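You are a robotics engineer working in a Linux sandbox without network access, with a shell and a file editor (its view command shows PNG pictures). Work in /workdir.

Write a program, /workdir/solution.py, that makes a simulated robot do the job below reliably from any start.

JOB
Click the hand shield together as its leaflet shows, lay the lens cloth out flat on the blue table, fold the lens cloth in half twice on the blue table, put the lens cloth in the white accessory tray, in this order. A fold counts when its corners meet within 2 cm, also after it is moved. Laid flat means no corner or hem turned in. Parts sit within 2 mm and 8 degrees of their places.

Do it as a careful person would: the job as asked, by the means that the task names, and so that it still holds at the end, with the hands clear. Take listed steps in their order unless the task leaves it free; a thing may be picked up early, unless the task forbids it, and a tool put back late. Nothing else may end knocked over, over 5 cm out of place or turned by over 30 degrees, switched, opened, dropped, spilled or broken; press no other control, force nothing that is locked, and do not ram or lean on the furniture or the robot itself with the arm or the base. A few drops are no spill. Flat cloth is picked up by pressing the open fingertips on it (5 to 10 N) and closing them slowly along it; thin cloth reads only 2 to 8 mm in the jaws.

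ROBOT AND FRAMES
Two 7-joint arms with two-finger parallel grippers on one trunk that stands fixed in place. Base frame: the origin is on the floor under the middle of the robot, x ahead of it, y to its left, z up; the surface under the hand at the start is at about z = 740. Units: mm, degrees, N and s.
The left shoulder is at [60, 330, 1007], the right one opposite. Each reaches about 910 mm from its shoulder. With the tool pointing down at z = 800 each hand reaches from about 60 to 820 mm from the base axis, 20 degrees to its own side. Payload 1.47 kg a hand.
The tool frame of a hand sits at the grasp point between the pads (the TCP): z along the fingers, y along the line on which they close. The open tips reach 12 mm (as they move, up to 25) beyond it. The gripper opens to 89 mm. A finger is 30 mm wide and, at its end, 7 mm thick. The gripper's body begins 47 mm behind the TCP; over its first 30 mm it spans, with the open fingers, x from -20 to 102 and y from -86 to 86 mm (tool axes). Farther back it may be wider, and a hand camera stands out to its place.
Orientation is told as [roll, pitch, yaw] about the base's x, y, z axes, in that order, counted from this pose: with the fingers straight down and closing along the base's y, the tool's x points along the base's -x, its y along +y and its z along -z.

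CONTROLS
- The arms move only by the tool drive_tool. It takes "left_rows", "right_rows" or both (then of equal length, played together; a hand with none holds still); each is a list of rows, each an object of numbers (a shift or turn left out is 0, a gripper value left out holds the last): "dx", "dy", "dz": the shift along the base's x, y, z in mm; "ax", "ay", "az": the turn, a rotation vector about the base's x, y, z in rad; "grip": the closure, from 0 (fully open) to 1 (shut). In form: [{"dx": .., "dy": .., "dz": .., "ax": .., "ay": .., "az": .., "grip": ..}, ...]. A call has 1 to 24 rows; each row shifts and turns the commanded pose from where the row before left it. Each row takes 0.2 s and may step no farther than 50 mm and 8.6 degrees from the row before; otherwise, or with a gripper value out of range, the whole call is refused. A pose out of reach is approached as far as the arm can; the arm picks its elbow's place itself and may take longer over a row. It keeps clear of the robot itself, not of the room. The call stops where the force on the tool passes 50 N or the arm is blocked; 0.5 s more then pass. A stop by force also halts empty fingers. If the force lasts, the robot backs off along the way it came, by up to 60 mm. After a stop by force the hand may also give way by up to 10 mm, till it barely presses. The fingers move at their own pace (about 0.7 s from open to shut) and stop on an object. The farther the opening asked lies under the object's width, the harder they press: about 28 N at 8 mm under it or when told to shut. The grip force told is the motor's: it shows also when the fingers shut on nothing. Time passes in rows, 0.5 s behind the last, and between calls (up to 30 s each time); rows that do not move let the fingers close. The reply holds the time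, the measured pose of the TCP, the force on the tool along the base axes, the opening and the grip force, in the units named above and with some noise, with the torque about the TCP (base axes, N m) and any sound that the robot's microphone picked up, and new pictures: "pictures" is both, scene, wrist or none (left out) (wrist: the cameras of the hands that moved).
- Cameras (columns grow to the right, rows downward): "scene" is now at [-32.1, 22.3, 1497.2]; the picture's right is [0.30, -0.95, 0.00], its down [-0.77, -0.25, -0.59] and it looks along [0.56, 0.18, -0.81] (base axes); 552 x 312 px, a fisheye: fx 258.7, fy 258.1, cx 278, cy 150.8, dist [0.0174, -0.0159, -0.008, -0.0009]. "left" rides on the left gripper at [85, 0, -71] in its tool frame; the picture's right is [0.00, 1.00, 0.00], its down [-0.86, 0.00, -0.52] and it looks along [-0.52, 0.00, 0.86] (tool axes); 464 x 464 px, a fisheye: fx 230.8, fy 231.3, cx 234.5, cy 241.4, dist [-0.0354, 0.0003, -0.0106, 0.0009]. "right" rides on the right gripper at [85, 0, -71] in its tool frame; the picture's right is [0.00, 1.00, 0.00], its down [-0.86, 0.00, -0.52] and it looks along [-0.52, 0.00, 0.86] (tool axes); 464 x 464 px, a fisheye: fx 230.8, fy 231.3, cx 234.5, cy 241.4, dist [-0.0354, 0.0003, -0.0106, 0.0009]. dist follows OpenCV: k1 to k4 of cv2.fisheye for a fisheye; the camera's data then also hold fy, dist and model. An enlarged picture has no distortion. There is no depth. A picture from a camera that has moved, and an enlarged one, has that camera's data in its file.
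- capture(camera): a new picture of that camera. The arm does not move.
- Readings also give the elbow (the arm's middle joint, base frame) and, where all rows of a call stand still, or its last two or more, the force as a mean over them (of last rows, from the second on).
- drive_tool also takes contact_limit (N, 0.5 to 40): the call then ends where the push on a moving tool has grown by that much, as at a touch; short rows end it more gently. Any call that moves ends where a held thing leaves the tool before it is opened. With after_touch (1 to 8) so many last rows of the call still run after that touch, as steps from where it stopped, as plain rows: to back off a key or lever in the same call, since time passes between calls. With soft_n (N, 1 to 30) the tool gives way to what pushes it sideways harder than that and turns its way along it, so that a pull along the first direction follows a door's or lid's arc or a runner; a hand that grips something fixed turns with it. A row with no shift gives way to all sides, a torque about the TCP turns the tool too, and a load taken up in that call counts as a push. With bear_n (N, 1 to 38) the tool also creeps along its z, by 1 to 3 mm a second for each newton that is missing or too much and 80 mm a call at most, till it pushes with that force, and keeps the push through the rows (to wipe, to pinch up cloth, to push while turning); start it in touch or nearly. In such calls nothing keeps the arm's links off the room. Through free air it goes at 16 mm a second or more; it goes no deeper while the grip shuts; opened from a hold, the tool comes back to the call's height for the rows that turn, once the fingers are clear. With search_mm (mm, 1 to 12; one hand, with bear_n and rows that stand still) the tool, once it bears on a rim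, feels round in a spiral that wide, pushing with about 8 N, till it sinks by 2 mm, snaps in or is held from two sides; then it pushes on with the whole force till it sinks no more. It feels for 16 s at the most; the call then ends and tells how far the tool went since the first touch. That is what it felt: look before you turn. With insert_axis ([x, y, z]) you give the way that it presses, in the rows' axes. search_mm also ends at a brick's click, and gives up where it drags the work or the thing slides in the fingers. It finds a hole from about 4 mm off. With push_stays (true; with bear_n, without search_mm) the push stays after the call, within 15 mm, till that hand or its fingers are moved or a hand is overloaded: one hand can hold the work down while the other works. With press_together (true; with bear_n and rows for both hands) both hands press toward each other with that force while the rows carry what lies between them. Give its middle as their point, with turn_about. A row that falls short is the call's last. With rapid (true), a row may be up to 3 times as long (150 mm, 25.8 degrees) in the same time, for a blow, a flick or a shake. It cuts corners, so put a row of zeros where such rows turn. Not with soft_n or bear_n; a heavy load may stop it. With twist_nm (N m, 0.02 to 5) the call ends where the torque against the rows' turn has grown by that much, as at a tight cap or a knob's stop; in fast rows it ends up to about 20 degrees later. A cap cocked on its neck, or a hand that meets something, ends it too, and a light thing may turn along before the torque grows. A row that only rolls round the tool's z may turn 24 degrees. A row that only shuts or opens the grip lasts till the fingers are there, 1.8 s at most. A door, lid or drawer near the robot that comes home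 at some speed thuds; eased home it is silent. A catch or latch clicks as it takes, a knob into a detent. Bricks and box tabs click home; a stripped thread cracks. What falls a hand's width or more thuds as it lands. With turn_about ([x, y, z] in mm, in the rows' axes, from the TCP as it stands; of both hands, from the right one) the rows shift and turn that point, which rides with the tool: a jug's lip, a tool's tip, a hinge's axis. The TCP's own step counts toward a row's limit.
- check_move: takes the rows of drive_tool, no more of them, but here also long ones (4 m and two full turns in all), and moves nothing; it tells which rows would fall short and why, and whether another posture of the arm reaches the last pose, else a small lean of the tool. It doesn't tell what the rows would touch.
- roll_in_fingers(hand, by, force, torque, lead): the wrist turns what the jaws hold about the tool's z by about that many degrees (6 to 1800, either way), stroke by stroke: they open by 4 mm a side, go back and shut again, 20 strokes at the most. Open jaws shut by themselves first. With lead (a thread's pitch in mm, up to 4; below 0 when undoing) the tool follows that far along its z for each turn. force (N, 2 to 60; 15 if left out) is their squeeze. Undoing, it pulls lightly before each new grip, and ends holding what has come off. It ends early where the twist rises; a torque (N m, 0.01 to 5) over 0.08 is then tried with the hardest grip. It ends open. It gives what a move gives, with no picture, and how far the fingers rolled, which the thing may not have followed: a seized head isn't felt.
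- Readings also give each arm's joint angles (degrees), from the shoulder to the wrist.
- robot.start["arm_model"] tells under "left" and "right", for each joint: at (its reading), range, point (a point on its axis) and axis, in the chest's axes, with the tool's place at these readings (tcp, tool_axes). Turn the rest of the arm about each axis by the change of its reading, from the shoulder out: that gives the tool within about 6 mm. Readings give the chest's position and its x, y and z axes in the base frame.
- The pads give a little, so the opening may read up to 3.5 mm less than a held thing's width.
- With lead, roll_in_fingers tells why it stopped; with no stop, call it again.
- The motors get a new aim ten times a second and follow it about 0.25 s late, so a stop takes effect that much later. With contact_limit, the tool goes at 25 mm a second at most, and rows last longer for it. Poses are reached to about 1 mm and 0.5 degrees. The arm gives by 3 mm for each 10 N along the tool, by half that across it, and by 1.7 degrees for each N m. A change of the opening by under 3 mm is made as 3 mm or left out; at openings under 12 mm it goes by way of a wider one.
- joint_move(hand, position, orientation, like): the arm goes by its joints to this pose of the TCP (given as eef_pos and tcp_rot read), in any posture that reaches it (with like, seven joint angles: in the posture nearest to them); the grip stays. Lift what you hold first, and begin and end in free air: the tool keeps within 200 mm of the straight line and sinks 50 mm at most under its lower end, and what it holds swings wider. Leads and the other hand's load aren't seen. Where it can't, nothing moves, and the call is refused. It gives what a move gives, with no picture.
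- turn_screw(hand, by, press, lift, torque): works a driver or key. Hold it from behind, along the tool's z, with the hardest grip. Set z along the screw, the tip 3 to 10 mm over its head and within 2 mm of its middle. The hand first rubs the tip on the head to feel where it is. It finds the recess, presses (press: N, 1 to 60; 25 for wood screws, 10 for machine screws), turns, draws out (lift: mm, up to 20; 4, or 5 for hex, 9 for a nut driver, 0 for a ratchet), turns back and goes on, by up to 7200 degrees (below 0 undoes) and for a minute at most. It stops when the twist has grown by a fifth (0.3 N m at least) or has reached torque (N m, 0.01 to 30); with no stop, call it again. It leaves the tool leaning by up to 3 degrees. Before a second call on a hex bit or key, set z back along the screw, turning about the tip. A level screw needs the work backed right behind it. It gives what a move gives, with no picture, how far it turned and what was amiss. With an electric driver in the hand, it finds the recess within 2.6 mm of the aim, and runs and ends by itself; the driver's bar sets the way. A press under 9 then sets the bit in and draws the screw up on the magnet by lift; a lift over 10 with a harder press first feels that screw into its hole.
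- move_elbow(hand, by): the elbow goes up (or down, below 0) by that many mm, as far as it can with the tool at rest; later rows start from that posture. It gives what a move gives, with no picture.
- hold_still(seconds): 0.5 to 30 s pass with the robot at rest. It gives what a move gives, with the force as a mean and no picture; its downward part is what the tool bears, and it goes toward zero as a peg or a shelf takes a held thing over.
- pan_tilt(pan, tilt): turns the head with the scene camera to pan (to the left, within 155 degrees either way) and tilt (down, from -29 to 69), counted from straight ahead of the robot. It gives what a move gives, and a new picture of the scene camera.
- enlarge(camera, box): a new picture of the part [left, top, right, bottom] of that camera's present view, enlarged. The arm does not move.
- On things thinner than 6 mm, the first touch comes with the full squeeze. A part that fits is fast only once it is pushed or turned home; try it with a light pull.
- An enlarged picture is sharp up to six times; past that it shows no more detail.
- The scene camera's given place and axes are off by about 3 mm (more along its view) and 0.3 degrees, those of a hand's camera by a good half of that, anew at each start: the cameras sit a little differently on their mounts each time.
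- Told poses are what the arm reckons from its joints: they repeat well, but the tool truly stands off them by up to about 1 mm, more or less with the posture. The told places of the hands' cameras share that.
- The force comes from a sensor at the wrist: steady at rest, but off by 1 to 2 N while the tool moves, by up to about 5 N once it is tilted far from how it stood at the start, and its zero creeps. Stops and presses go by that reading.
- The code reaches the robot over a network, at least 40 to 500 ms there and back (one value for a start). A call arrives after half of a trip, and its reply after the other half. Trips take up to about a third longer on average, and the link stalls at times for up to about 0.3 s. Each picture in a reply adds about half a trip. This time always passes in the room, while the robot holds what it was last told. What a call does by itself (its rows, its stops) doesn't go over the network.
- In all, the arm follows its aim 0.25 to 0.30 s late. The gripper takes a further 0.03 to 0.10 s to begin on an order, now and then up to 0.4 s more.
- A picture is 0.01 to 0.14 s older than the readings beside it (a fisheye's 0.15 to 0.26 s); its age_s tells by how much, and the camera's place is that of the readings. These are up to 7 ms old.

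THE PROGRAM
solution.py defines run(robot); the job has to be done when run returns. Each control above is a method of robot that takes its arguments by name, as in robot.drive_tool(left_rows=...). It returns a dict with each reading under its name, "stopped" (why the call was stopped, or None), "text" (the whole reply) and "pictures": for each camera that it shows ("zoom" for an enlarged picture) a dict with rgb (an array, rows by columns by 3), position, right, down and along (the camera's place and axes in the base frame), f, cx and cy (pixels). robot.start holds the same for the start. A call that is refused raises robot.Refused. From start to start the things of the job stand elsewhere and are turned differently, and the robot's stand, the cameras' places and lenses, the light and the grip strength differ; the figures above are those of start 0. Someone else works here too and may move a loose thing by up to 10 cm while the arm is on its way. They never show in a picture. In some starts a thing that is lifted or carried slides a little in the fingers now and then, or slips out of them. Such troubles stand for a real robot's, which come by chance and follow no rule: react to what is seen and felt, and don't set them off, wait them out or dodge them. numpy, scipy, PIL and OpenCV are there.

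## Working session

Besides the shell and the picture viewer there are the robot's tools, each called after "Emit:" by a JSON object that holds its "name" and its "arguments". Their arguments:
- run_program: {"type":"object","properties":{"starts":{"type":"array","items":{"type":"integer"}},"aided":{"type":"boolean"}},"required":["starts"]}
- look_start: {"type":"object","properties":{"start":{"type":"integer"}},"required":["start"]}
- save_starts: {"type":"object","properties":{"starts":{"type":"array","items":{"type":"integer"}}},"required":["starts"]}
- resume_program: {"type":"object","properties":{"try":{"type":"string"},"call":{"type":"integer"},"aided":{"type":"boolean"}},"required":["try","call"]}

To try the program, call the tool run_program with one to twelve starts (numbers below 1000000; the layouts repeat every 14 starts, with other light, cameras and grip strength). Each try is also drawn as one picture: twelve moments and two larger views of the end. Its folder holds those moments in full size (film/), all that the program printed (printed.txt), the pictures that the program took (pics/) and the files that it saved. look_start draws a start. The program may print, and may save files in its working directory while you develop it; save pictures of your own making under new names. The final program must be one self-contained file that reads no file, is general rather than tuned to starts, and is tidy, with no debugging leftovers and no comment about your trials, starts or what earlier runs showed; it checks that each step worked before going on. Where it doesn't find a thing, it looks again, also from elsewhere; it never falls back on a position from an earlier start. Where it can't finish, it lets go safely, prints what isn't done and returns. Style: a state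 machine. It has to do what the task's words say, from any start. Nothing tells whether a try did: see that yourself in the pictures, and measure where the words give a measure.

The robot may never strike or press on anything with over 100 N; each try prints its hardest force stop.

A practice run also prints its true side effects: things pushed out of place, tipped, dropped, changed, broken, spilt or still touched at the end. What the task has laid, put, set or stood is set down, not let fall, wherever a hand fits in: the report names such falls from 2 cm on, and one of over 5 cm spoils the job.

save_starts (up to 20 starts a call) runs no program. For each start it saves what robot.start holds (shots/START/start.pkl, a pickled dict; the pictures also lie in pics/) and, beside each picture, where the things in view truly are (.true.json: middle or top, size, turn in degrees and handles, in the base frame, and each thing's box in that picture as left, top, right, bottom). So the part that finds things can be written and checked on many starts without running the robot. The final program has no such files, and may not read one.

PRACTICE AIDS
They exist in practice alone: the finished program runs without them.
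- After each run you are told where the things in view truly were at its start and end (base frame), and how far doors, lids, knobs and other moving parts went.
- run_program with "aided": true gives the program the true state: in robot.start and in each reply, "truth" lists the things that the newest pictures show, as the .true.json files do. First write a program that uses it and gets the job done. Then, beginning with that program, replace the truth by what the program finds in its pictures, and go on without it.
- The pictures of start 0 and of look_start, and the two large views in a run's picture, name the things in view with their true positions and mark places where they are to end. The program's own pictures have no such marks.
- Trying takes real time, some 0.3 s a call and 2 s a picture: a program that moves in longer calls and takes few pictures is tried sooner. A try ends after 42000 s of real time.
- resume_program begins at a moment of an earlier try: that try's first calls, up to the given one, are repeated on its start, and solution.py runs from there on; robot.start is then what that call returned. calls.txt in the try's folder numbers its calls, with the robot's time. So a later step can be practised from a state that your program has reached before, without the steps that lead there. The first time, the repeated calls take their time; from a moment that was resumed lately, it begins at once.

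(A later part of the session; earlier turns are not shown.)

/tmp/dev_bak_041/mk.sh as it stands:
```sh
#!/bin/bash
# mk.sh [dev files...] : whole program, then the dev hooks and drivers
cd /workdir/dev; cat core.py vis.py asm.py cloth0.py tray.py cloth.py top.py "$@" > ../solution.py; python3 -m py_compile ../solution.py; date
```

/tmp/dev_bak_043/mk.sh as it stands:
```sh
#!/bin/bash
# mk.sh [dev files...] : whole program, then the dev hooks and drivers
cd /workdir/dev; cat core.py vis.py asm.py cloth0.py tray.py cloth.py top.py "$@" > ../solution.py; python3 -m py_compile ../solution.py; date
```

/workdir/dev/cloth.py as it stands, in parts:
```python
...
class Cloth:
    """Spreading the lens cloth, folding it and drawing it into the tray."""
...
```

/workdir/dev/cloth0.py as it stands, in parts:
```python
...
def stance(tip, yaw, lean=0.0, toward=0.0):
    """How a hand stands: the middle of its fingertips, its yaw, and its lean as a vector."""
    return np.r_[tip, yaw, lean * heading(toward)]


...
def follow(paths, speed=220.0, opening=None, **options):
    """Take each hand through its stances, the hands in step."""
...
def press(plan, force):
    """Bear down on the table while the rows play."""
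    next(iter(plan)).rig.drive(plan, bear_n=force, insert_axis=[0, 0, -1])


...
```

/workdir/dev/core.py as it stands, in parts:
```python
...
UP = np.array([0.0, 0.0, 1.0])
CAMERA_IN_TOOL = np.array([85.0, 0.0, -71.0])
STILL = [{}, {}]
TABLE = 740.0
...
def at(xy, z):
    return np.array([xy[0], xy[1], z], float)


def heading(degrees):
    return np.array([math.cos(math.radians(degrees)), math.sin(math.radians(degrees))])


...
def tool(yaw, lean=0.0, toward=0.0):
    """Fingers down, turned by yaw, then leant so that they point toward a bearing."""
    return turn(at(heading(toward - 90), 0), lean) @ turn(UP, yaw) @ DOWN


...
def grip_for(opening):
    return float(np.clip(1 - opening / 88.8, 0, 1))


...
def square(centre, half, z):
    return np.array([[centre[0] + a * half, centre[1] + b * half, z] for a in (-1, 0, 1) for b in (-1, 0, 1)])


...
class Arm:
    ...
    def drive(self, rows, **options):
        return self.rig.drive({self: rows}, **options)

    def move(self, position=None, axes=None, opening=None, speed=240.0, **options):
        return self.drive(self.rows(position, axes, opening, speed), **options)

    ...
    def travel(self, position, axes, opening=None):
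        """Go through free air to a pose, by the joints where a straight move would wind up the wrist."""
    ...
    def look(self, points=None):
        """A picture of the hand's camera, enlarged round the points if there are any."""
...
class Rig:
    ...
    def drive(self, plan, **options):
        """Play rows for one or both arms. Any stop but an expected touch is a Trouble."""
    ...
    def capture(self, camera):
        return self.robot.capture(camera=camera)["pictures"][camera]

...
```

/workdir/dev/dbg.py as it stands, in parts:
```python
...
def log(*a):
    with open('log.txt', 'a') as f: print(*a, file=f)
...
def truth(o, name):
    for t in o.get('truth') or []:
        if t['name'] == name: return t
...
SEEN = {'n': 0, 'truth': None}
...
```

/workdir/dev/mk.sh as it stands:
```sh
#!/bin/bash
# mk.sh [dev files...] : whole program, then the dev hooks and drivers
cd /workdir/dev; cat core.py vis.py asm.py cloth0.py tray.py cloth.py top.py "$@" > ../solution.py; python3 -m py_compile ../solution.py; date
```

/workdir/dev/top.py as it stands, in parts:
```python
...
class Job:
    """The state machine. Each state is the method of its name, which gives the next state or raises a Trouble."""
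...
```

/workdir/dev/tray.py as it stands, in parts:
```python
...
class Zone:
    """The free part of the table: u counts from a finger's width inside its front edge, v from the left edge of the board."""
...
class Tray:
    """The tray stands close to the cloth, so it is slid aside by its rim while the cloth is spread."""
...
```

View /workdir/pics/m.png

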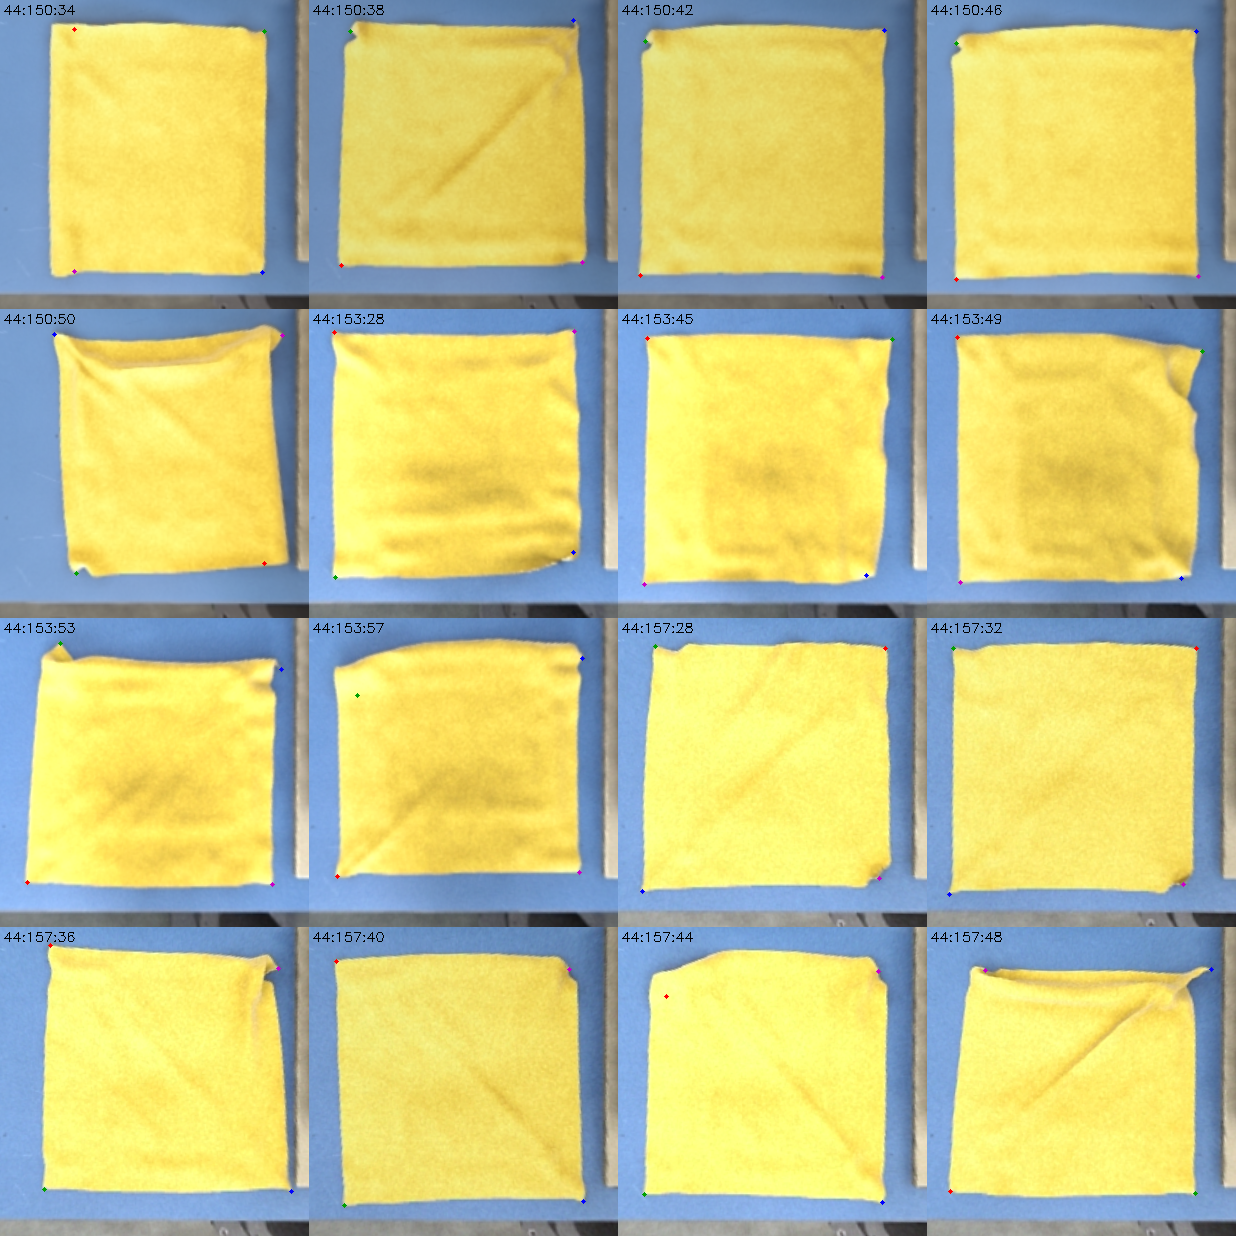

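```bash
cd /workdir && cat > dev/v53.py <<'EOF'
# near-flat surveys: per-corner defect from truth (distance from the best square)
import sys,glob,re,json,numpy as np
for run in sys.argv[1:]:
  for d in sorted(glob.glob('/workdir/runs/%03d_start*'%int(run))):
    try: L=[l for l in open(d+'/log.txt') if not re.match(r't[-\d]',l)]
    except: continue
    out=[]; st=''; last=None
    for l in L:
        if l.startswith('=='):
            s=l.split()[1]
            if s in('SPREAD_CLOTH','LAY_BACK','TURN_CLOTH','FOLD_ONCE'): out.append({'S':'S','L':'L','T':'T','F':'F'}[s[0]])
            st=s if s not in('JUDGE_CLOTH',) else st
        m=re.match(r'  pic (\d+)_survey cloth (\S+) top (\d+) open ([\d.]+)',l)
        if m: last=(int(m[1]),np.array(json.loads(m[2])),float(m[4]))
        m=re.search(r'rect (\S+) size \[ *([-\d.]+) +([-\d.]+).*misfit \[ *([-\d.]+) +([-\d.]+) +([-\d.]+)',l)
        if m and last and float(m[2])>284 and float(m[3])>284 and st=='SLIDE_CLOTH':
            C=np.array(json.loads(m[1])); K=last[1]
            e=[np.linalg.norm(np.c_[C,np.ones(4)]-k,axis=1).min() for k in K]
            out.append('(p%d %d|%s)'%(last[0],float(m[4]),','.join('%d'%x if x>11 else '.' for x in e)))
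    print(d[-12:],''.join(out))
EOF
python3 dev/v53.py 37 38 39 40 41 44 | grep '(' | cut -c1-260
```

```text
038_start100 SSSSSSSSL(p39 7|.,17,14,.)F
038_start101 SL(p17 9|.,.,.,.)L(p21 8|.,.,.,.)FSL(p46 7|.,.,.,12)F
038_start104 SSSL(p31 7|.,.,.,.)FSSS
038_start106 SL(p20 4|.,.,.,.)FSL(p41 24|39,.,.,.)T
038_start108 SL(p16 7|.,.,.,.)FSSSL
038_start111 S(p13 36|.,75,12,.)LTLTL(p32 19|.,.,.,35)(p33 16|.,.,.,26)SS
039_start112 SL(p21 6|.,19,.,.)L(p26 5|.,20,.,.)L(p31 5|.,20,.,.)L(p36 6|.,16,.,.)L(p41 5|.,16,.,.)
039_start113 SL(p16 7|.,.,.,.)L(p21 7|.,.,.,.)(p22 7|.,.,.,.)L(p27 15|.,27,.,.)TLS
039_start114 SLTSSSSL(p53 6|.,18,.,.)L
039_start115 SSL(p28 6|.,16,.,.)L(p36 5|.,15,.,.)L(p41 49|.,72,11,.)T
039_start116 SSL(p20 7|.,.,.,.)L(p26 9|.,.,.,.)L(p30 8|.,.,.,.)L(p35 9|.,.,.,.)L(p40 9|.,.,.,.)L
039_start117 SSSLT(p31 13|.,.,.,17)LTLS
039_start118 SSL(p19 6|.,12,22,.)L(p24 7|.,.,19,.)L(p29 9|.,12,20,.)L(p34 9|.,13,17,.)L(p38 10|11,13,19,.)L(p42 10|.,12,19,.)L
039_start119 SSL(p20 5|.,.,.,.)L(p25 5|.,.,.,.)L(p30 5|.,.,.,.)LTL
039_start120 SLTL(p28 9|.,.,.,11)(p30 8|.,.,.,.)LSS
039_start121 SL(p18 4|15,.,.,.)LT(p29 11|23,.,.,.)L(p33 11|.,11,.,.)L(p37 11|.,11,.,.)L(p41 10|.,11,.,.)S
040_start125 SSL(p18 4|.,.,.,.)FSSL(p43 4|.,.,.,.)F
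040_start126 SSL(p24 7|17,15,11,11)FSSSS
040_start127 S(p13 9|.,.,17,13)FSSSSSL
040_start128 SSSSSLTL(p38 22|36,16,.,.)LSSS
040_start129 SL(p19 6|.,.,.,.)FSL(p43 7|.,11,.,.)F
040_start130 SSL(p19 6|.,.,.,.)FSLS
040_start132 SSL(p19 4|.,.,.,.)FS(p43 33|.,41,75,17)L(p48 24|.,41,11,.)L
040_start133 SSL(p27 6|.,.,.,.)FSSS
040_start134 SSL(p28 5|.,.,.,11)F
040_start135 SSSSSL(p39 13|.,.,.,12)LSSSS
041_start138 SSL(p72 24|53,21,17,.)LSSL(p94 4|21,.,.,17)L
041_start139 SSLTL(p62 30|.,61,.,.)TLT(p75 8|17,.,.,.)
041_start140 SSSLT(p75 12|11,.,.,13)LLTL
041_start141 SSLTLTLLSSLL(p91 11|.,28,.,13)T
041_start143 SSL(p67 36|.,68,.,.)TL(p76 38|.,70,.,.)T(p82 15|.,.,.,29)LS
041_start144 SSL(p53 5|16,.,.,.)FSSSLTLT
041_start145 SL(p49 8|.,.,.,.)FSSSLT(p85 17|.,22,.,.)L(p89 7|.,.,.,.)F
041_start146 SSL(p48 8|.,.,.,.)FSLTL(p77 8|.,13,11,.)F
041_start147 SLTL(p46 8|.,.,13,15)FSS
044_start148 SL(p19 4|14,.,.,15)FSSL(p47 7|.,.,.,13)F
044_start150 SSSSSLT(p38 12|.,11,17,.)L(p42 13|.,19,.,.)L(p46 13|.,16,.,.)TLSLTLT
044_start151 SSSLSSL(p47 6|.,.,.,.)F
044_start152 SL(p18 4|.,.,.,17)FSSL(p59 6|.,15,.,.)F
044_start153 SSLT(p28 20|.,.,29,.)LSSL(p45 15|.,.,26,.)L(p49 17|.,21,19,.)TLLT
044_start154 SSSSSSSSSL(p73 10|.,13,16,.)F
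044_start155 SSSSL(p39 6|.,16,.,.)FSL(p66 12|.,19,.,.)L(p72 10|.,18,11,13)F
044_start156 SSSSSL(p41 5|.,.,14,13)FSL(p73 33|.,58,25,.)T
044_start157 SSL(p27 16|.,.,.,31)(p28 16|.,12,.,32)L(p32 13|.,.,.,29)T(p36 16|13,.,.,34)L(p40 19|.,.,.,37)L(p44 29|56,.,.,37)TSSSLT
044_start158 SSSL(p26 8|.,.,.,.)FSSL(p62 6|.,.,.,.)F
044_start159 SSSSSSSL(p58 6|.,.,13,.)F
```

```bash
cd /workdir && for s in 157 150; do grep -v '^t[0-9]' runs/044_start$s/log.txt | grep -E '^==|pic|pinch|even' | grep -v -E 'JUDGE|FREE' | sed 's/pairs.*//; s/  pic //; s/ cloth//' | awk -v a=$([ $s = 157 ] && echo 8 || echo 22) '/^0[0-9][0-9]_/{n=substr($1,1,3)+0} n>=a && n<a+20' | cut -c1-150; echo; done
```

```text
008_take_tail [[225,116,133],[98,22,1],[-40,88,-9],[130,109,2]] top 165 open 0.35 
009_take_tail [[251,128,168],[171,38,1],[24,84,1],[222,124,1]] top 198 open 0.31 
010_take_corners [[250,128,169],[171,38,1],[24,84,1],[222,124,1]] top 199 open 0.31 
  even r -28/6N -13/8N 5/8N
  pinch 41 r[55 86]=2.0/28
011_survey [[283,357,4],[105,173,12],[282,39,24],[110,197,3]] top 65 open 0.41 
012_take_corners [[283,357,4],[105,173,12],[282,39,24],[110,197,3]] top 65 open 0.41 
  even l 3/10N
  pinch 41 l[129 176]=0.4/27
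013_take_corners [[273,357,1],[94,171,4],[281,39,24],[105,184,2]] top 64 open 0.40 
  even l 3/9N
  pinch 48 l[135 171]=2.4/7
014_survey [[56,274,4],[258,266,13],[278,49,4],[308,302,16]] top 29 open 0.45 
== SPREAD_CLOTH t154
  even l 25/7N 22/8N -3/7N
  pinch 42 l[315  43]=2.8/28
015_take_tail [[-41,41,-123],[-24,108,-9],[175,86,39],[-26,160,-25]] top 86 open 0.23 
016_take_tail [[-54,60,-77],[20,132,2],[200,97,74],[13,180,1]] top 116 open 0.26 
017_take_tail [[-45,70,-24],[77,148,3],[225,109,110],[70,194,1]] top 152 open 0.27 
018_take_tail [[17,78,4],[145,158,3],[250,121,146],[140,207,1]] top 188 open 0.23 
019_take_corners [[17,78,4],[145,158,3],[250,121,146],[140,207,1]] top 187 open 0.23 
  even r 33/5N -15/8N -13/8N
  pinch 41 r[61 87]=2.0/28
020_survey [[267,21,18],[147,149,21],[297,267,10],[138,146,1]] top 67 open 0.36 
021_take_corners [[267,11,102],[177,77,14],[318,209,11],[171,73,1]] top 151 open 0.29 
  even l 7/8N 6/7N -7/7N
  pinch 41 l[228 118]=1.6/29
022_survey [[284,3,1],[230,256,19],[57,263,1],[101,33,9]] top 25 open 0.68 
== SLIDE_CLOTH t254
023_survey [[241,3,1],[196,267,19],[25,293,1],[38,59,9]] top 25 open 0.69 
== LAY_BACK t264
024_take_corners [[241,3,1],[196,267,19],[25,293,1],[38,59,9]] top 25 open 0.69 
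025_take_corners [[241,3,1],[196,267,19],[25,293,1],[38,59,9]] top 25 open 0.69 
  even r -27/6N 8/8N 9/8N l 9/11N 12/7N -4/6N
  pinch 41 r[65 58]=2.0/28 l[ 49 263]=2.0/28
026_survey [[198,3,3],[209,289,1],[-20,298,-70],[-17,70,-58]] top 27 open 0.70 
== SLIDE_CLOTH t308
027_survey [[323,31,1],[307,305,1],[15,302,7],[50,31,20]] top 20 open 0.94 
== SLIDE_CLOTH t319

022_take_tail [[-15,108,-1],[-4,49,-111],[13,23,7],[208,97,52]] top 75 open 0.41 
023_take_tail [[30,128,1],[-11,79,-75],[50,43,10],[234,107,87]] top 110 open 0.47 
024_take_tail [[98,151,1],[-20,103,0],[119,58,9],[259,119,123]] top 147 open 0.50 
025_take_tail [[163,162,1],[48,111,1],[184,67,7],[285,131,160]] top 183 open 0.44 
026_take_corners [[163,162,1],[48,111,1],[184,67,7],[285,131,160]] top 183 open 0.44 
  even r 21/7N 23/8N 6/8N
  pinch 41 r[ 79 109]=2.4/8
027_survey [[120,155,24],[279,40,26],[178,106,1],[323,288,31]] top 54 open 0.38 
028_take_corners [[120,155,24],[280,40,26],[178,106,1],[323,288,31]] top 54 open 0.38 
  even l 27/11N 16/9N 9/7N
  pinch 41 l[148 167]=2.9/3
029_survey [[268,226,28],[293,28,3],[60,56,7],[109,272,1]] top 29 open 0.73 
== SLIDE_CLOTH t324
030_survey [[202,241,30],[255,49,3],[21,43,7],[41,264,3]] top 30 open 0.74 
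== LAY_BACK t332
031_take_corners [[202,241,30],[255,49,3],[21,43,7],[41,264,3]] top 30 open 0.74 
032_take_corners [[202,241,30],[255,49,3],[21,43,7],[41,264,3]] top 30 open 0.74 
  even r 13/5N 4/8N 4/8N l 6/9N 6/7N -15/8N
  pinch 41 r[50 64]=1.7/28 l[ 58 271]=1.7/28
033_survey [[197,272,3],[193,34,2],[-11,35,-83],[-7,250,-66]] top 18 open 0.65 
== SLIDE_CLOTH t370
034_survey [[309,265,7],[308,39,3],[19,40,1],[22,265,6]] top 13 open 0.87 
== TURN_CLOTH t379
035_take_corners [[309,265,7],[308,39,3],[19,40,1],[22,265,6]] top 13 open 0.87 
036_take_corners [[309,265,7],[308,39,3],[19,40,1],[22,265,6]] top 13 open 0.87 
  even r 32/6N 5/7N -0/7N l 8/7N 5/8N -6/9N
  pinch 41 r[44 62]=1.7/28 l[297  48]=1.9/28
037_survey [[29,286,1],[311,292,1],[324,27,1],[49,2,5]] top 29 open 0.92 
== SLIDE_CLOTH t424
038_survey [[27,317,1],[309,306,1],[322,38,1],[31,28,3]] top 17 open 0.95 
== LAY_BACK t432
039_take_corners [[27,317,1],[309,306,1],[322,38,1],[31,28,3]] top 17 open 0.95 
040_take_corners [[27,317,1],[309,306,1],[322,38,1],[31,28,3]] top 17 open 0.95 
  even r -7/6N 4/8N -8/8N l 9/10N 1/8N 3/8N
  pinch 41 r[60 45]=1.9/28 l[ 54 291]=1.9/28
041_survey [[-16,321,-87],[187,313,1],[194,24,1],[-12,35,-89]] top 13 open 0.71 
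== SLIDE_CLOTH t471
```

```bash
cd /workdir && python3 dev/pv.py 4 50 0.33 44:157:19 44:157:24 44:157:29 44:157:33 44:150:26 44:150:31 44:150:36 44:150:52 44:153:43 44:153:46 44:153:50 44:153:51; ls runs/044_start157/p_0{29,33,34}* runs/044_start150/p_05[12]* runs/044_start153/p_0{43,46,50,51}*
```

```text
runs/044_start150/p_051_take_corners.pkl
runs/044_start150/p_052_take_corners.pkl
runs/044_start153/p_043_take_corners.pkl
runs/044_start153/p_046_take_corners.pkl
runs/044_start153/p_050_take_corners.pkl
runs/044_start153/p_051_take_corners.pkl
runs/044_start157/p_029_take_corners.pkl
runs/044_start157/p_033_take_corners.pkl
runs/044_start157/p_034_take_corners.pkl
```

View /workdir/pics/m.png

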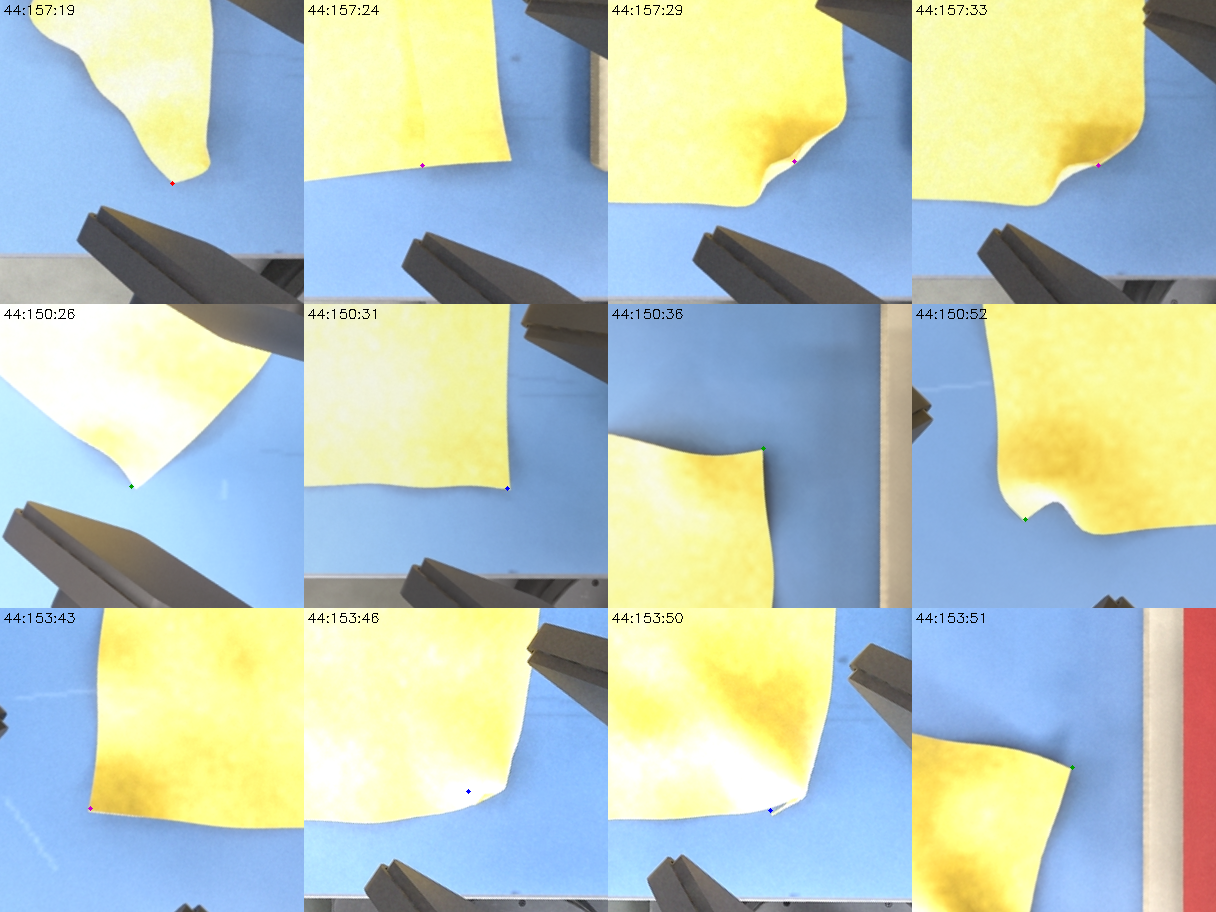

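```bash
cd /workdir && cat > dev/v54.py <<'EOF'
import sys,glob,re,json,numpy as np
for run in sys.argv[1:]:
  for d in sorted(glob.glob('/workdir/runs/%03d_start*'%int(run))):
    L=[l for l in open(d+'/log.txt') if not re.match(r't[-\d]',l)]
    out=[]; st=''
    for l in L:
        if l.startswith('=='):
            s=l.split()[1]
            if s in('SPREAD_CLOTH','LAY_BACK','TURN_CLOTH','FOLD_ONCE','FOLD_AGAIN','REFOLD'): out.append({'FOLD_AGAIN':'G'}.get(s,s[0]))
            st=s if s not in('JUDGE_CLOTH',) else st
        m=re.match(r'  pic (\d+)_survey cloth (\S+) top (\d+) open ([\d.]+)',l)
        if m and ((float(m[4])>0.8 and st=='SLIDE_CLOTH') or st=='FOLD_ONCE'):
            K=np.array(json.loads(m[2])); a=K[1]-K[0]; b=K[3]-K[0]
            out.append('(%s%s)'%('+' if a[0]*b[1]-a[1]*b[0]>0 else '-',','.join('%d'%z if z>2 else '.' for z in K[:,2])) if st!='FOLD_ONCE' else '[%s]'%','.join('%d'%z if z>2 else '.' for z in K[:,2]))
    print(d[-12:],''.join(out))
EOF
python3 dev/v54.py 39 41 44 | cut -c1-250
```

```text
039_start112 SL(+.,18,9,.)(+.,18,8,.)L(+.,18,9,.)(+.,18,9,.)L(+.,18,8,.)(+.,16,8,.)L(+.,14,7,.)(+.,13,7,.)L(+.,14,9,.)
039_start113 SL(-.,.,.,.)(-.,.,.,.)L(-.,.,.,.)(-.,.,.,.)(-.,.,.,.)L(-.,.,.,.)T(-.,.,4,.)LS
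039_start114 SL(+.,.,4,.)TSSSS(-10,33,.,6)L(-.,16,.,.)(-.,16,.,.)L
039_start115 SS(+31,12,6,6)L(+.,15,5,7)(+.,14,8,6)(+.,14,10,7)(+.,14,10,7)(+.,14,9,7)L(+.,14,7,3)(+4,14,11,.)L(+.,13,6,3)T
039_start116 SSL(+.,.,.,3)(+.,.,.,4)L(+11,.,.,7)L(+9,.,.,.)(+11,.,.,.)L(+7,.,3,.)(+9,.,3,3)L(+10,.,3,.)L
039_start117 SSSL(-12,26,.,5)T(-.,7,6,4)L(-7,10,5,5)TL(-.,6,4,.)S
039_start118 SSL(+3,10,19,.)(+3,8,20,.)L(+.,7,17,.)(+.,4,18,.)L(+.,7,18,.)(+.,4,19,.)L(+3,8,17,.)L(+.,7,18,.)L(+3,7,18,.)L
039_start119 SS(-8,.,.,.)L(-3,.,.,.)(-3,.,.,.)L(-3,.,.,.)(-3,.,.,.)L(-3,.,.,.)(-3,.,.,3)L(-.,.,.,.)TL
039_start120 SL(-.,.,11,.)TL(-.,.,3,.)(-.,5,4,.)(-.,4,.,.)(-.,4,3,.)LSS
039_start121 S(+8,.,.,14)L(+16,.,.,5)(+16,.,.,6)L(+15,.,.,6)T(+18,.,10,6)(+19,.,5,6)L(+.,.,5,.)L(+.,.,5,.)L(+.,.,5,.)S
039_start122 SSSS(+.,3,16,10)LSSS
039_start123 SL(-.,6,.,.)T(-.,.,.,.)L(-.,4,.,.)L(-.,4,.,.)L(-.,5,.,.)SSL
041_start136 SLTSSS
041_start137 
041_start138 SSL(+.,18,18,.)(+.,18,16,.)(+.,17,15,.)LSSL(-19,.,.,14)L
041_start139 SSL(+.,.,.,.)TL(+6,.,.,.)T(+16,.,.,.)L(+14,.,.,.)T(+16,.,.,4)
041_start140 SSSL(-5,22,4,.)T(-11,.,7,.)L(-.,.,.,.)L(-.,.,.,.)T(-4,.,.,.)L(-3,.,.,.)
041_start141 SSL(-.,.,.,.)T(-4,.,9,.)L(-.,6,9,.)TL(-.,3,6,14)L(-.,5,6,3)SS(+.,27,9,11)L(+7,22,.,11)L(+.,23,.,.)T
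041_start142 
041_start143 SSL(+.,.,.,4)T(+.,.,.,4)L(+.,4,.,.)T(+.,.,4,.)(+.,.,.,.)LS
041_start144 SS(+8,6,5,.)L(+16,3,5,.)F[.,.,5,.]GSSSL(+.,6,.,3)TLT
041_start145 S(+11,29,.,.)L(+7,.,9,5)F[.,.,8,9]GSSSL(+11,.,14,31)T(+3,.,9,5)L(+.,.,7,.)F[.,.,.,.]G
041_start146 SS(+7,8,.,.)L(+.,3,.,.)F[.,.,.,.]GSLT(-.,6,6,8)L(-7,9,8,.)F[5,.,.,.]G
041_start147 SL(-.,3,5,.)TL(-7,.,6,16)F[5,.,.,18]GSS
044_start148 S(+8,.,.,12)L(+15,.,.,15)F[17,.,.,.]GRRSSL(+.,.,7,13)F[5,.,.,13]GRRR
044_start149 SSSSSSSSSS
044_start150 SSSSSL(-7,3,.,6)T(-.,.,.,3)L(-3,.,.,6)L(-.,.,.,8)TL(-.,5,.,16)SL(-.,5,.,20)TLT
044_start151 SSSLSSL(-10,6,6,.)F[11,.,.,5]GRR
044_start152 S(-.,.,4,16)L(-.,4,.,16)F[.,7,3,.]GRRRSS(-10,.,12,5)L(-.,13,.,.)F[.,.,.,.]GR
044_start153 SSLT(+3,.,4,.)LSSL(-.,10,7,5)L(-.,5,.,.)T(-.,.,.,.)L(-.,.,.,.)L(-.,.,.,.)T
044_start154 SSSSSSSSSL(+.,4,15,3)F[.,6,21,9]G
044_start155 SSSSL(+.,17,.,.)F[.,.,.,.]GRRS(-.,20,6,.)L(-.,11,8,4)L(-.,12,10,13)F[.,.,.,15]
044_start156 SSSSS(-.,.,4,25)L(-6,.,14,12)F[.,6,17,.]GRRRSL(-8,.,18,.)T
044_start157 SSL(+.,.,7,20)(+.,.,6,20)L(+4,.,8,19)T(+9,.,7,19)L(+5,.,7,20)L(+.,.,6,20)T(+.,.,13,20)SSSL(-.,4,.,12)T
044_start158 SSSL(+4,.,.,3)F[6,3,3,.]GRRSS(+3,.,.,10)L(+6,3,.,4)F[9,5,3,.]GRR
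044_start159 SSSSSSS(-.,.,.,10)L(-.,.,13,.)F[3,.,.,.]GR
```

```bash
cd /workdir && grep -n -E '^ *[0-9]+' runs/044_start157/calls.txt | awk -F'[ \t]+' '{print}' | grep -E ' 3(1[5-9]|2[0-9]|3[0-2])\.' | cut -c1-130; head -3 runs/044_start157/calls.txt | cut -c1-200; grep -h zone runs/044_start{157,150,148,152,158,155,156}/log.txt; grep -h calib runs/044_start{157,148,152}/log.txt; ls dev/e*.py; sed -n 1,25p dev/e23.py | cut -c1-200
```

```text
181:181 315.5 s drive_tool
182:182 318.7 s drive_tool
183:183 318.8 s capture
184:184 320.6 s drive_tool
185:185 321.7 s drive_tool
186:186 323.0 s drive_tool
187:187 324.4 s drive_tool
188:188 325.3 s drive_tool
189:189 327.4 s drive_tool
190:190 327.5 s capture
191:191 330.8 s drive_tool
192:192 332.5 s drive_tool
193:193 332.6 s enlarge
1 0.1 s capture
2 0.3 s enlarge
3 0.5 s enlarge
zone [319.0080644  319.76177367]
zone [320.15697335 321.66197191]
zone [371.84445589 171.9091014 ]
zone [370.39722267 171.25472597]
zone [369.4313275  172.68644381]
zone [367.31324684 171.00598983]
zone [319.07348939 322.83693385]
calib left [ 0.7  0.3 -1.3] [1.   1.05 1.1 ]
calib right [ 0.1 -3.1 -2.2] [1.   1.01 1.04]
calib left [ 0.6  0.2 -3.2] [1.09 1.03 1.  ]
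calib right [-0.1  1.2 -0.4] [1.02 1.01 1.  ]
calib left [ 0.6  0.5 -0.5] [1.03 1.   1.01]
calib right [ 1.  -1.1 -2.9] [1.05 1.   1.01]
dev/e1.py
dev/e10.py
dev/e11.py
dev/e12.py
dev/e13.py
dev/e14.py
dev/e15.py
dev/e16.py
dev/e17.py
dev/e18.py
dev/e2.py
dev/e20.py
dev/e21.py
dev/e22.py
dev/e23.py
dev/e24.py
dev/e25.py
dev/e26.py
dev/e3.py
dev/e4.py
dev/e5.py
dev/e6.py
dev/e7.py
dev/e8.py
dev/e9.py
dev/edges.py
CAP = 600
import json, random
def true_corners(rig):
    t = truth(rig.last, 'lens cloth')
    if not t: return None
    k = np.array(t['own_corners'], float); c = k[:, :2].mean(0)
    return np.array([k[np.argmax((k[:, :2] - c) @ heading(a))] for a in (-135, 135, 45, -45)])
class ClothOnly(Job):
    def next_part(self): return State.MAKE_ROOM
    def survey_board(self):
        self.shield.survey(); return State.MAKE_ROOM
    def fold_once(self):
        self.passes = []; rig = self.rig; R, L = rig.right, rig.left
        rnd = random.Random(os.getcwd() + str(rig.last['t']))
        first = True
        while rig.last['t'] < CAP:
            rig.drive({L: STILL[:1]}); K = true_corners(rig)
            sides = [length(K[0] - K[3]), length(K[1] - K[2])]
            log('  flat?', np.round(sides), np.round([length(K[0] - K[1]), length(K[3] - K[2])]))
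            if not first and min(sides) < 284: break
            a, b = (K[0] + K[3])[:2] / 2, (K[1] + K[2])[:2] / 2
            if not first and (not reaches(R, a + [0, 20]) or K[:, 0].min() < self.cloth.zone(5, 0)[0] or K[:, 1].min() < self.cloth.zone(0, 8)[1]): break
            line, way = unit(b - a), bearing(b - a); fwd = across(line)
            force = rnd.choice([4, 8, 8, 16]); P = {}; places = {}
            for arm, base, sgn in ((R, a, 1), (L, b, -1)):
```

```bash
cd /workdir && grep -n -A32 '^def calibrate' dev/vis.py
```

```text
214:def calibrate(arm):
215-    """Find the hand camera's colour cast and dimness from the grey gripper, and its true place from the open fingers."""
216-    half = arm.opening / 2
217-    edges = np.concatenate([e for s in (-1, 1) for e in (
218-        edge([15, s * (half + 7.29), -2], [15, s * (half + 7.29), 9], [0, s, 0], 0.6),
219-        edge([14, s * (half + 3.5), 12.55], [14, s * (half + 6), 12.55], UP, 0.2),
220-        edge([-11, s * half, 11.98], [11, s * half, 11.98], UP, 1),
221-        edge([-15.06, s * half, -12], [-15.06, s * half, 7], [-1, 0, 0], 1))])
222-    arm.lens, views = arm.rig.capture(arm.name), []
223-    body = arm.lens["rgb"][395:440, 150:320].reshape(-1, 3)
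224-    grey = body[body.max(1) <= max(249, np.percentile(body.max(1), 5))].mean(0) + 1
225-    arm.gains = np.minimum(max(grey.max(), 195) / grey, 6)
226-    for box in ([95, 270, 175, 350], [294, 270, 374, 350]):
227-        pic = mounted(arm.rig.enlarge(arm.name, box), Pose(np.zeros(3)))
228-        views.append((pic, -60 * np.log(shades(pic["rgb"] * arm.gains).max(0) + 20)))
229-    guesses = [(np.zeros(3), 40)] + [(corner, 14) for corner in block((-1, 2), (-1.2, 1.2), (-3.5, 0.5))]
230-    fingers, share = max((align(views, lambda pic, pose: edges, Pose(guess), (0, 1, 2), (reach, 8, 4, 2), 1.5) for guess, reach in guesses),
231-                         key=lambda fit: fit[1])
232-    if share > 0.28 and length(fingers.origin) < 9:
233-        arm.eye = CAMERA_IN_TOOL - fingers.origin + [0.35, 0.1, -2.2]
234-
235-
236-CLEAR = Model("clear cover glass", cyan, [slab(108.4, 51.4, 0, 3)], glow=2)
237-FILTER = Model("dark green filter glass", green, [slab(108, 51, 2.5, 3)])
238-RETAINER = Model("yellow retainer", amber, [slab(108.3, 51.3, 0, 12)])
239-GRIP = GripModel("black grip", black, [block((-55, 55), (-14, 14), (20, 42), 4.5), block((15, 55), (-14.2, 14.2), (0, 20)),
240-                                       block((-32, -20), (-6, 6), (0, 20))])
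241-HOLDER = Model("window holder", not_red, [slab(115.2, 58.2, 18.2, 18.5)], gap=40)
242-SHELL = Model("red shell", lambda rgb: -not_red(rgb), [slab(259, 204, 28.5, 29)])
243-SOCKET = Model("grip socket", dull, [slab(47.2, 35.2, 0, 9.5)])
244-
245-
```

```bash
cd /workdir && grep -v '^t[0-9]' runs/044_start148/log.txt | sed -n '/018_survey/,/020_survey/p' | cut -c1-170; grep -E ' (20[3-9]|21[0-2])\.. s' runs/044_start148/calls.txt; python3 dev/pv.py 2 185 0.8 44:148:19 44:152:18
```

```text
  pic 018_survey cloth [[-32,311,-76],[-9,29,-89],[190,17,1],[193,306,15]] top 15 open 0.73 pairs 283 289 | 218 242 all 376
  shape t196 area 0.68 rect [[-17,22],[-9,315],[198,309],[190,16]] size [207. 293.  -2.] misfit [7. 3. 5.]
== SLIDE_CLOTH t196
  rub [166. 173.] [122.  19.] 2 3.0
== JUDGE_CLOTH t204
  pic 019_survey cloth [[12,311,15],[19,25,1],[317,40,1],[298,327,15]] top 15 open 0.99 pairs 286 287 | 298 286 all 411
  shape t207 area 0.97 rect [[24,23],[8,314],[304,330],[320,39]] size [297. 291.   3.] misfit [4. 2. 3.]
  K flat [[19, 25, 1], [12, 311, 15], [317, 40, 1], [298, 327, 15]] all 411 {}
== FOLD_ONCE t209
  even r 4/7N -2/9N l -13/10N -1/8N
  shut 1.4s r=1.9/27 l=1.9/28
  pinch 40 r[168  57]=1.9/28 l[156 300]=1.9/28
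  ct hang cloth [[-29,365,-49],[-10,71,-60],[-8,70,-61],[-8,361,-56]] top 82 open 0.17 pairs 294 291 | 2 22 all 295
  pic 020_survey cloth [[291,204,17],[-1,175,1],[-3,174,1],[289,210,1]] top 17 open 0.50 pairs 293 294 | 2 17 all 295
121 203.4 s drive_tool
122 204.3 s drive_tool
123 207.3 s drive_tool
124 207.3 s capture
125 208.2 s drive_tool
126 209.1 s drive_tool
```

View /workdir/pics/m.png

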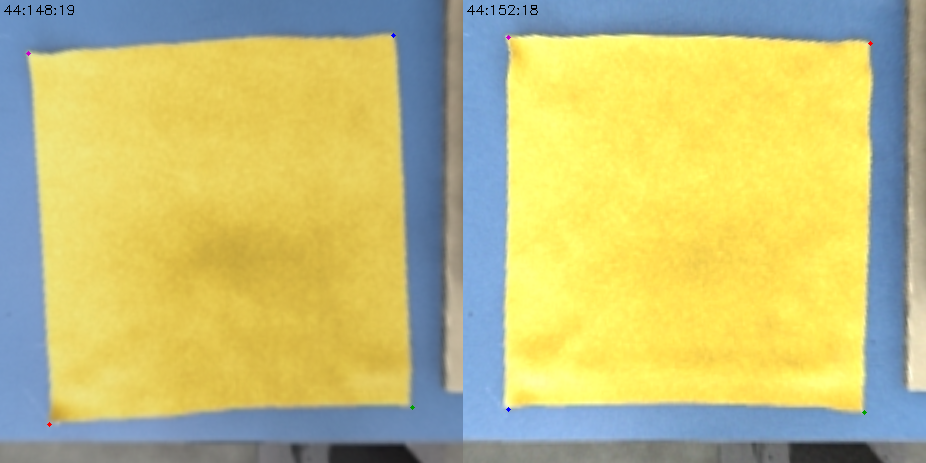

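```bash
cd /workdir/dev && cat > res.py <<'EOF'
# helpers for resumed runs
import json, re
def true_k(rig):
    t = truth(rig.last, 'lens cloth')
    return None if not t else np.array(t['own_corners'], float)
def resumed(robot, folder):
    global LOG_PARTS
    LOG_PARTS = False
    job = Job(robot); rig = job.rig; text = open('/workdir/runs/%s/log.txt' % folder).read()
    nums = lambda s: [float(x) for x in re.findall(r'-?[\d.]+', s)]
    for arm in rig.arms:
        v = nums(re.search('calib %s (.*)' % arm.name, text)[1]); arm.eye, arm.gains = CAMERA_IN_TOOL + v[:3], np.array(v[3:])
        arm.lens = rig.capture(arm.name)
    zone = Zone.__new__(Zone); zone.origin = SEEN['o'] = np.array(nums(re.search('zone (.*)', text)[1])); log('zone', zone.origin)
    job.tray = Tray(rig, zone); job.tray.pose = job.tray.aside; job.cloth = Cloth(rig, zone, job.tray)
    return job
EOF
cat > e27.py <<'EOF'
def run(robot):
    job = resumed(robot, '044_start148'); rig, cloth, L = job.rig, job.cloth, job.rig.left
    def say(tag):
        rig.drive({L: STILL[:1]}); k = true_k(rig); print(tag, 't%.0f' % rig.last['t'], (k - np.r_[cloth.zone.origin, 740]).round().tolist()); return k
    k = say('begin')
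    def stroke(tip, out, yaw, force, rows):
        follow({L: [stance(at(tip - d * out, TABLE + h), yaw) for d, h in ((40, 45), (40, 4), (5, 3))]}, 150, opening=0)
        press({L: rows * [{}]}, force); L.move(L.aim + 45 * UP)
    out = heading(135); tip = k[0, :2] + 3 * out
    L.travel(at(tip - 40 * out, TABLE + 110), tool(225), 0)
    for force, rows in ((4, 3), (30, 4), (30, 24)):
        stroke(tip, out, 225, force, rows); k = say('press %d %d' % (force, rows))
        if k[0, 2] < 746: break
    out = heading(45); tip = k[3, :2] + 3 * out
    follow({L: [stance(at(tip - 40 * out, TABLE + 70), 135)]})
    follow({L: [stance(at(tip - d * out, TABLE + h), 135) for d, h in ((40, 4), (12, 3))]}, 150, opening=0)
    press({L: 3 * [{}]}, 12); press({L: [{'grip': grip_for(26)}, {}]}, 12); L.move(L.aim + 45 * UP); k = say('spread')
    if k[3, 2] > 746:
        follow({L: [stance(at(tip - d * out, TABLE + h), 135) for d, h in ((40, 45), (40, 4), (12, 3))]}, 150, opening=0)
        press({L: 3 * [{}]}, 20); press({L: L.rows(L.aim + at(15 * out, 0), speed=25)}, 20); L.move(L.aim + 45 * UP); k = say('rub')
    L.look(square(k[3, :2], 35, TABLE))
EOF
./mk.sh dbg.py res.py e27.py
```

```text
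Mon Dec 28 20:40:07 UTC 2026
```

Emit:
{"name": "resume_program", "arguments": {"try": "044_start148", "call": 125, "aided": true}}

```text
start 148: the program ran to its end; ended at 245 s after 23 calls; force stops 0; side effects: hs tray was pushed out of place; picture: runs/045_start148/film.png
truly, at the start (base frame, mm): clear cover glass middle [690.0, -138.0, 759.0], turned -90.0 degrees; dark green filter glass middle [610.0, -138.0, 759.0], turned -90.0 degrees; clear cover glass middle [530.0, -138.0, 759.0], turned -90.0 degrees; yellow glass retainer middle [448.0, -138.0, 756.0], turned -90.0 degrees; black shield grip middle [434.0, 55.0, 771.0], turned 0.0 degrees; lens cloth middle [574.0, 271.0, 760.0], its own corners [[549.0, 383.0, 741.0], [624.0, 298.0, 742.0], [525.0, 169.0, 755.0], [575.0, 186.0, 791.0]], 21% lying open; blue table top [720.0, 340.0, 740.0], turned -90.0 degrees; white accessory tray top [552.0, 615.0, 744.0], turned -71.0 degrees; short kitting board middle [570.0, -20.0, 749.0], turned -90.0 degrees; hand shield middle [604.0, 58.0, 766.0], turned -90.0 degrees
truly, at the end (base frame, mm): clear cover glass middle [690.0, -138.0, 759.0], turned -90.0 degrees; dark green filter glass middle [610.0, -138.0, 759.0], turned -90.0 degrees; clear cover glass middle [530.0, -138.0, 759.0], turned -90.0 degrees; yellow glass retainer middle [448.0, -138.0, 756.0], turned -90.0 degrees; black shield grip middle [434.0, 55.0, 771.0], turned 0.0 degrees; lens cloth middle [529.0, 353.0, 741.0], its own corners [[376.0, 492.0, 753.0], [389.0, 200.0, 741.0], [684.0, 219.0, 741.0], [667.0, 508.0, 743.0]], 99% lying open; blue table top [720.0, 340.0, 740.0], turned -90.0 degrees; white accessory tray top [501.0, 685.0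, 744.0], turned -90.0 degrees; white accessory tray middle [501.0, 685.0, 755.0], turned -90.0 degrees; orange t-shirt middle [907.0, 707.0, 784.0], its own corners (two of the hem, then the upper outer ends) [[813.0, 699.0, 743.0], [918.0, 726.0, 742.0], [826.0, 579.0, 752.0], [838.0, 767.0, 741.0]], the middle of its top edge [1017.0, 676.0, 744.0], 12% lying open; short kitting board middle [570.0, -20.0, 749.0], turned -90.0 degrees; shield leaflet middle [873.0, 232.0, 873.0], turned -88.0 degrees; hand shield middle [604.0, 58.0, 766.0], turned -90.0 degrees
begin t209 [[12.0, 311.0, 15.0], [19.0, 25.0, 1.0], [317.0, 40.0, 1.0], [298.0, 327.0, 15.0]]
press 4 3 t216 [[11.0, 312.0, 14.0], [19.0, 25.0, 1.0], [317.0, 40.0, 1.0], [298.0, 327.0, 15.0]]
press 30 4 t221 [[2.0, 319.0, 13.0], [18.0, 26.0, 1.0], [312.0, 48.0, 1.0], [291.0, 332.0, 15.0]]
press 30 24 t230 [[4.0, 319.0, 13.0], [18.0, 26.0, 1.0], [312.0, 48.0, 1.0], [291.0, 332.0, 15.0]]
spread t245 [[4.0, 320.0, 13.0], [17.0, 28.0, 1.0], [312.0, 47.0, 1.0], [295.0, 336.0, 3.0]]
```

```bash
cd /workdir; grep '^t' runs/045_start148/log.txt | tail -9 | sed 's/ J\[[^]]*\]//g' | cut -c1-200; cd dev && cat > e27.py <<'EOF'
def run(robot):
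    job = resumed(robot, '044_start148'); rig, cloth, L = job.rig, job.cloth, job.rig.left
    def say(tag):
        rig.drive({L: STILL[:1]}); k = true_k(rig); print(tag, 't%.0f' % rig.last['t'], (k - np.r_[cloth.zone.origin, 740]).round().tolist()); return k
    k = say('begin')
    def iron(tip, out, yaw, inset, force, opening):
        follow({L: [stance(at(tip - d * out, TABLE + h), yaw) for d, h in ((40, 45), (40, 4), (inset, 3))]}, 200, opening=0)
        press({L: 3 * [{}] + ([{'grip': grip_for(opening)}, {}] if opening else [])}, force); L.move(L.aim + 45 * UP)
    out = heading(135); tip = k[0, :2] + 3 * out
    L.travel(at(tip - 40 * out, TABLE + 110), tool(225), 0)
    for how in ((13, 12, 0), (12, 5, 26), (12, 12, 26), (8, 12, 26)):
        iron(k[0, :2] + 3 * out, out, 225, *how); k = say('c0 %s' % (how,))
        if k[0, 2] < 746: break
    out = heading(45)
    follow({L: [stance(at(k[3, :2] - 40 * out, TABLE + 70), 135)]})
    for how in ((20, 12, 40), (12, 12, 26)):
        iron(k[3, :2] + 3 * out, out, 135, *how); k = say('c3 %s' % (how,))
        if k[3, 2] < 746: break
EOF
./mk.sh dbg.py res.py e27.py
```

```text
t228.4 l [389.1,483.3,765.3] [0.4,0.2,-134.8] F[-7.3,-2.5,30.6] T[-0.04,0.23,0.0] w0.0/22.3 r [380.9,-57.1,1015.5] [-0.3,0.0,-135.0] F[-0.1,0.2,-0.3] T[-0.03,-0.01,0.02] w44.4/0.0  
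t229.2 l [385.0,481.6,797.4] [0.2,0.0,-134.9] F[-0.2,-0.5,-0.4] T[0.09,-0.01,0.01] w0.0/22.9 r [381.5,-56.7,1015.3] [-0.3,0.0,-135.0] F[0.4,0.4,-0.2] T[-0.05,0.07,0.01] w44.4/0.1  
t230.0 l [385.2,481.9,797.5] [0.2,-0.1,-134.9] F[-0.4,-0.4,-0.3] T[0.08,-0.04,0.0] w0.0/22.1  
t233.2 l [637.2,478.7,834.4] [-0.1,0.0,134.9] F[0.0,-0.2,0.1] T[0.02,0.02,0.01] w0.0/22.5  
t234.8 l [657.3,498.5,768.4] [-0.2,0.0,135.0] F[-0.1,-0.3,-0.2] T[0.05,-0.01,0.02] w0.0/22.9  
t236.0 l [659.3,499.1,765.5] [-0.6,0.1,135.0] F[-2.8,-1.3,12.6] T[0.1,0.16,0.02] w0.0/23.0 r [381.1,-56.9,1015.4] [-0.3,0.0,-135.0] F[0.5,0.3,-0.3] T[-0.04,0.08,0.01] w44.4/0.1  
t241.8 l [660.4,499.8,764.8] [-0.5,0.4,135.1] F[0.1,0.1,9.2] T[0.11,-0.03,0.02] w26.6/0.4  
t243.4 l [655.6,497.7,800.8] [-0.2,0.0,135.0] F[0.0,-0.4,0.1] T[0.07,0.02,0.01] w25.9/0.1 r [381.4,-56.7,1015.3] [-0.3,0.0,-135.0] F[0.5,0.3,-0.4] T[-0.03,0.09,0.01] w44.4/0.0  
t245.0 l [656.6,497.9,801.7] [-0.2,0.0,135.1] F[0.1,-0.3,-0.4] T[0.06,0.02,0.0] w25.9/0.0  
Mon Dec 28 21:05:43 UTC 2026
```

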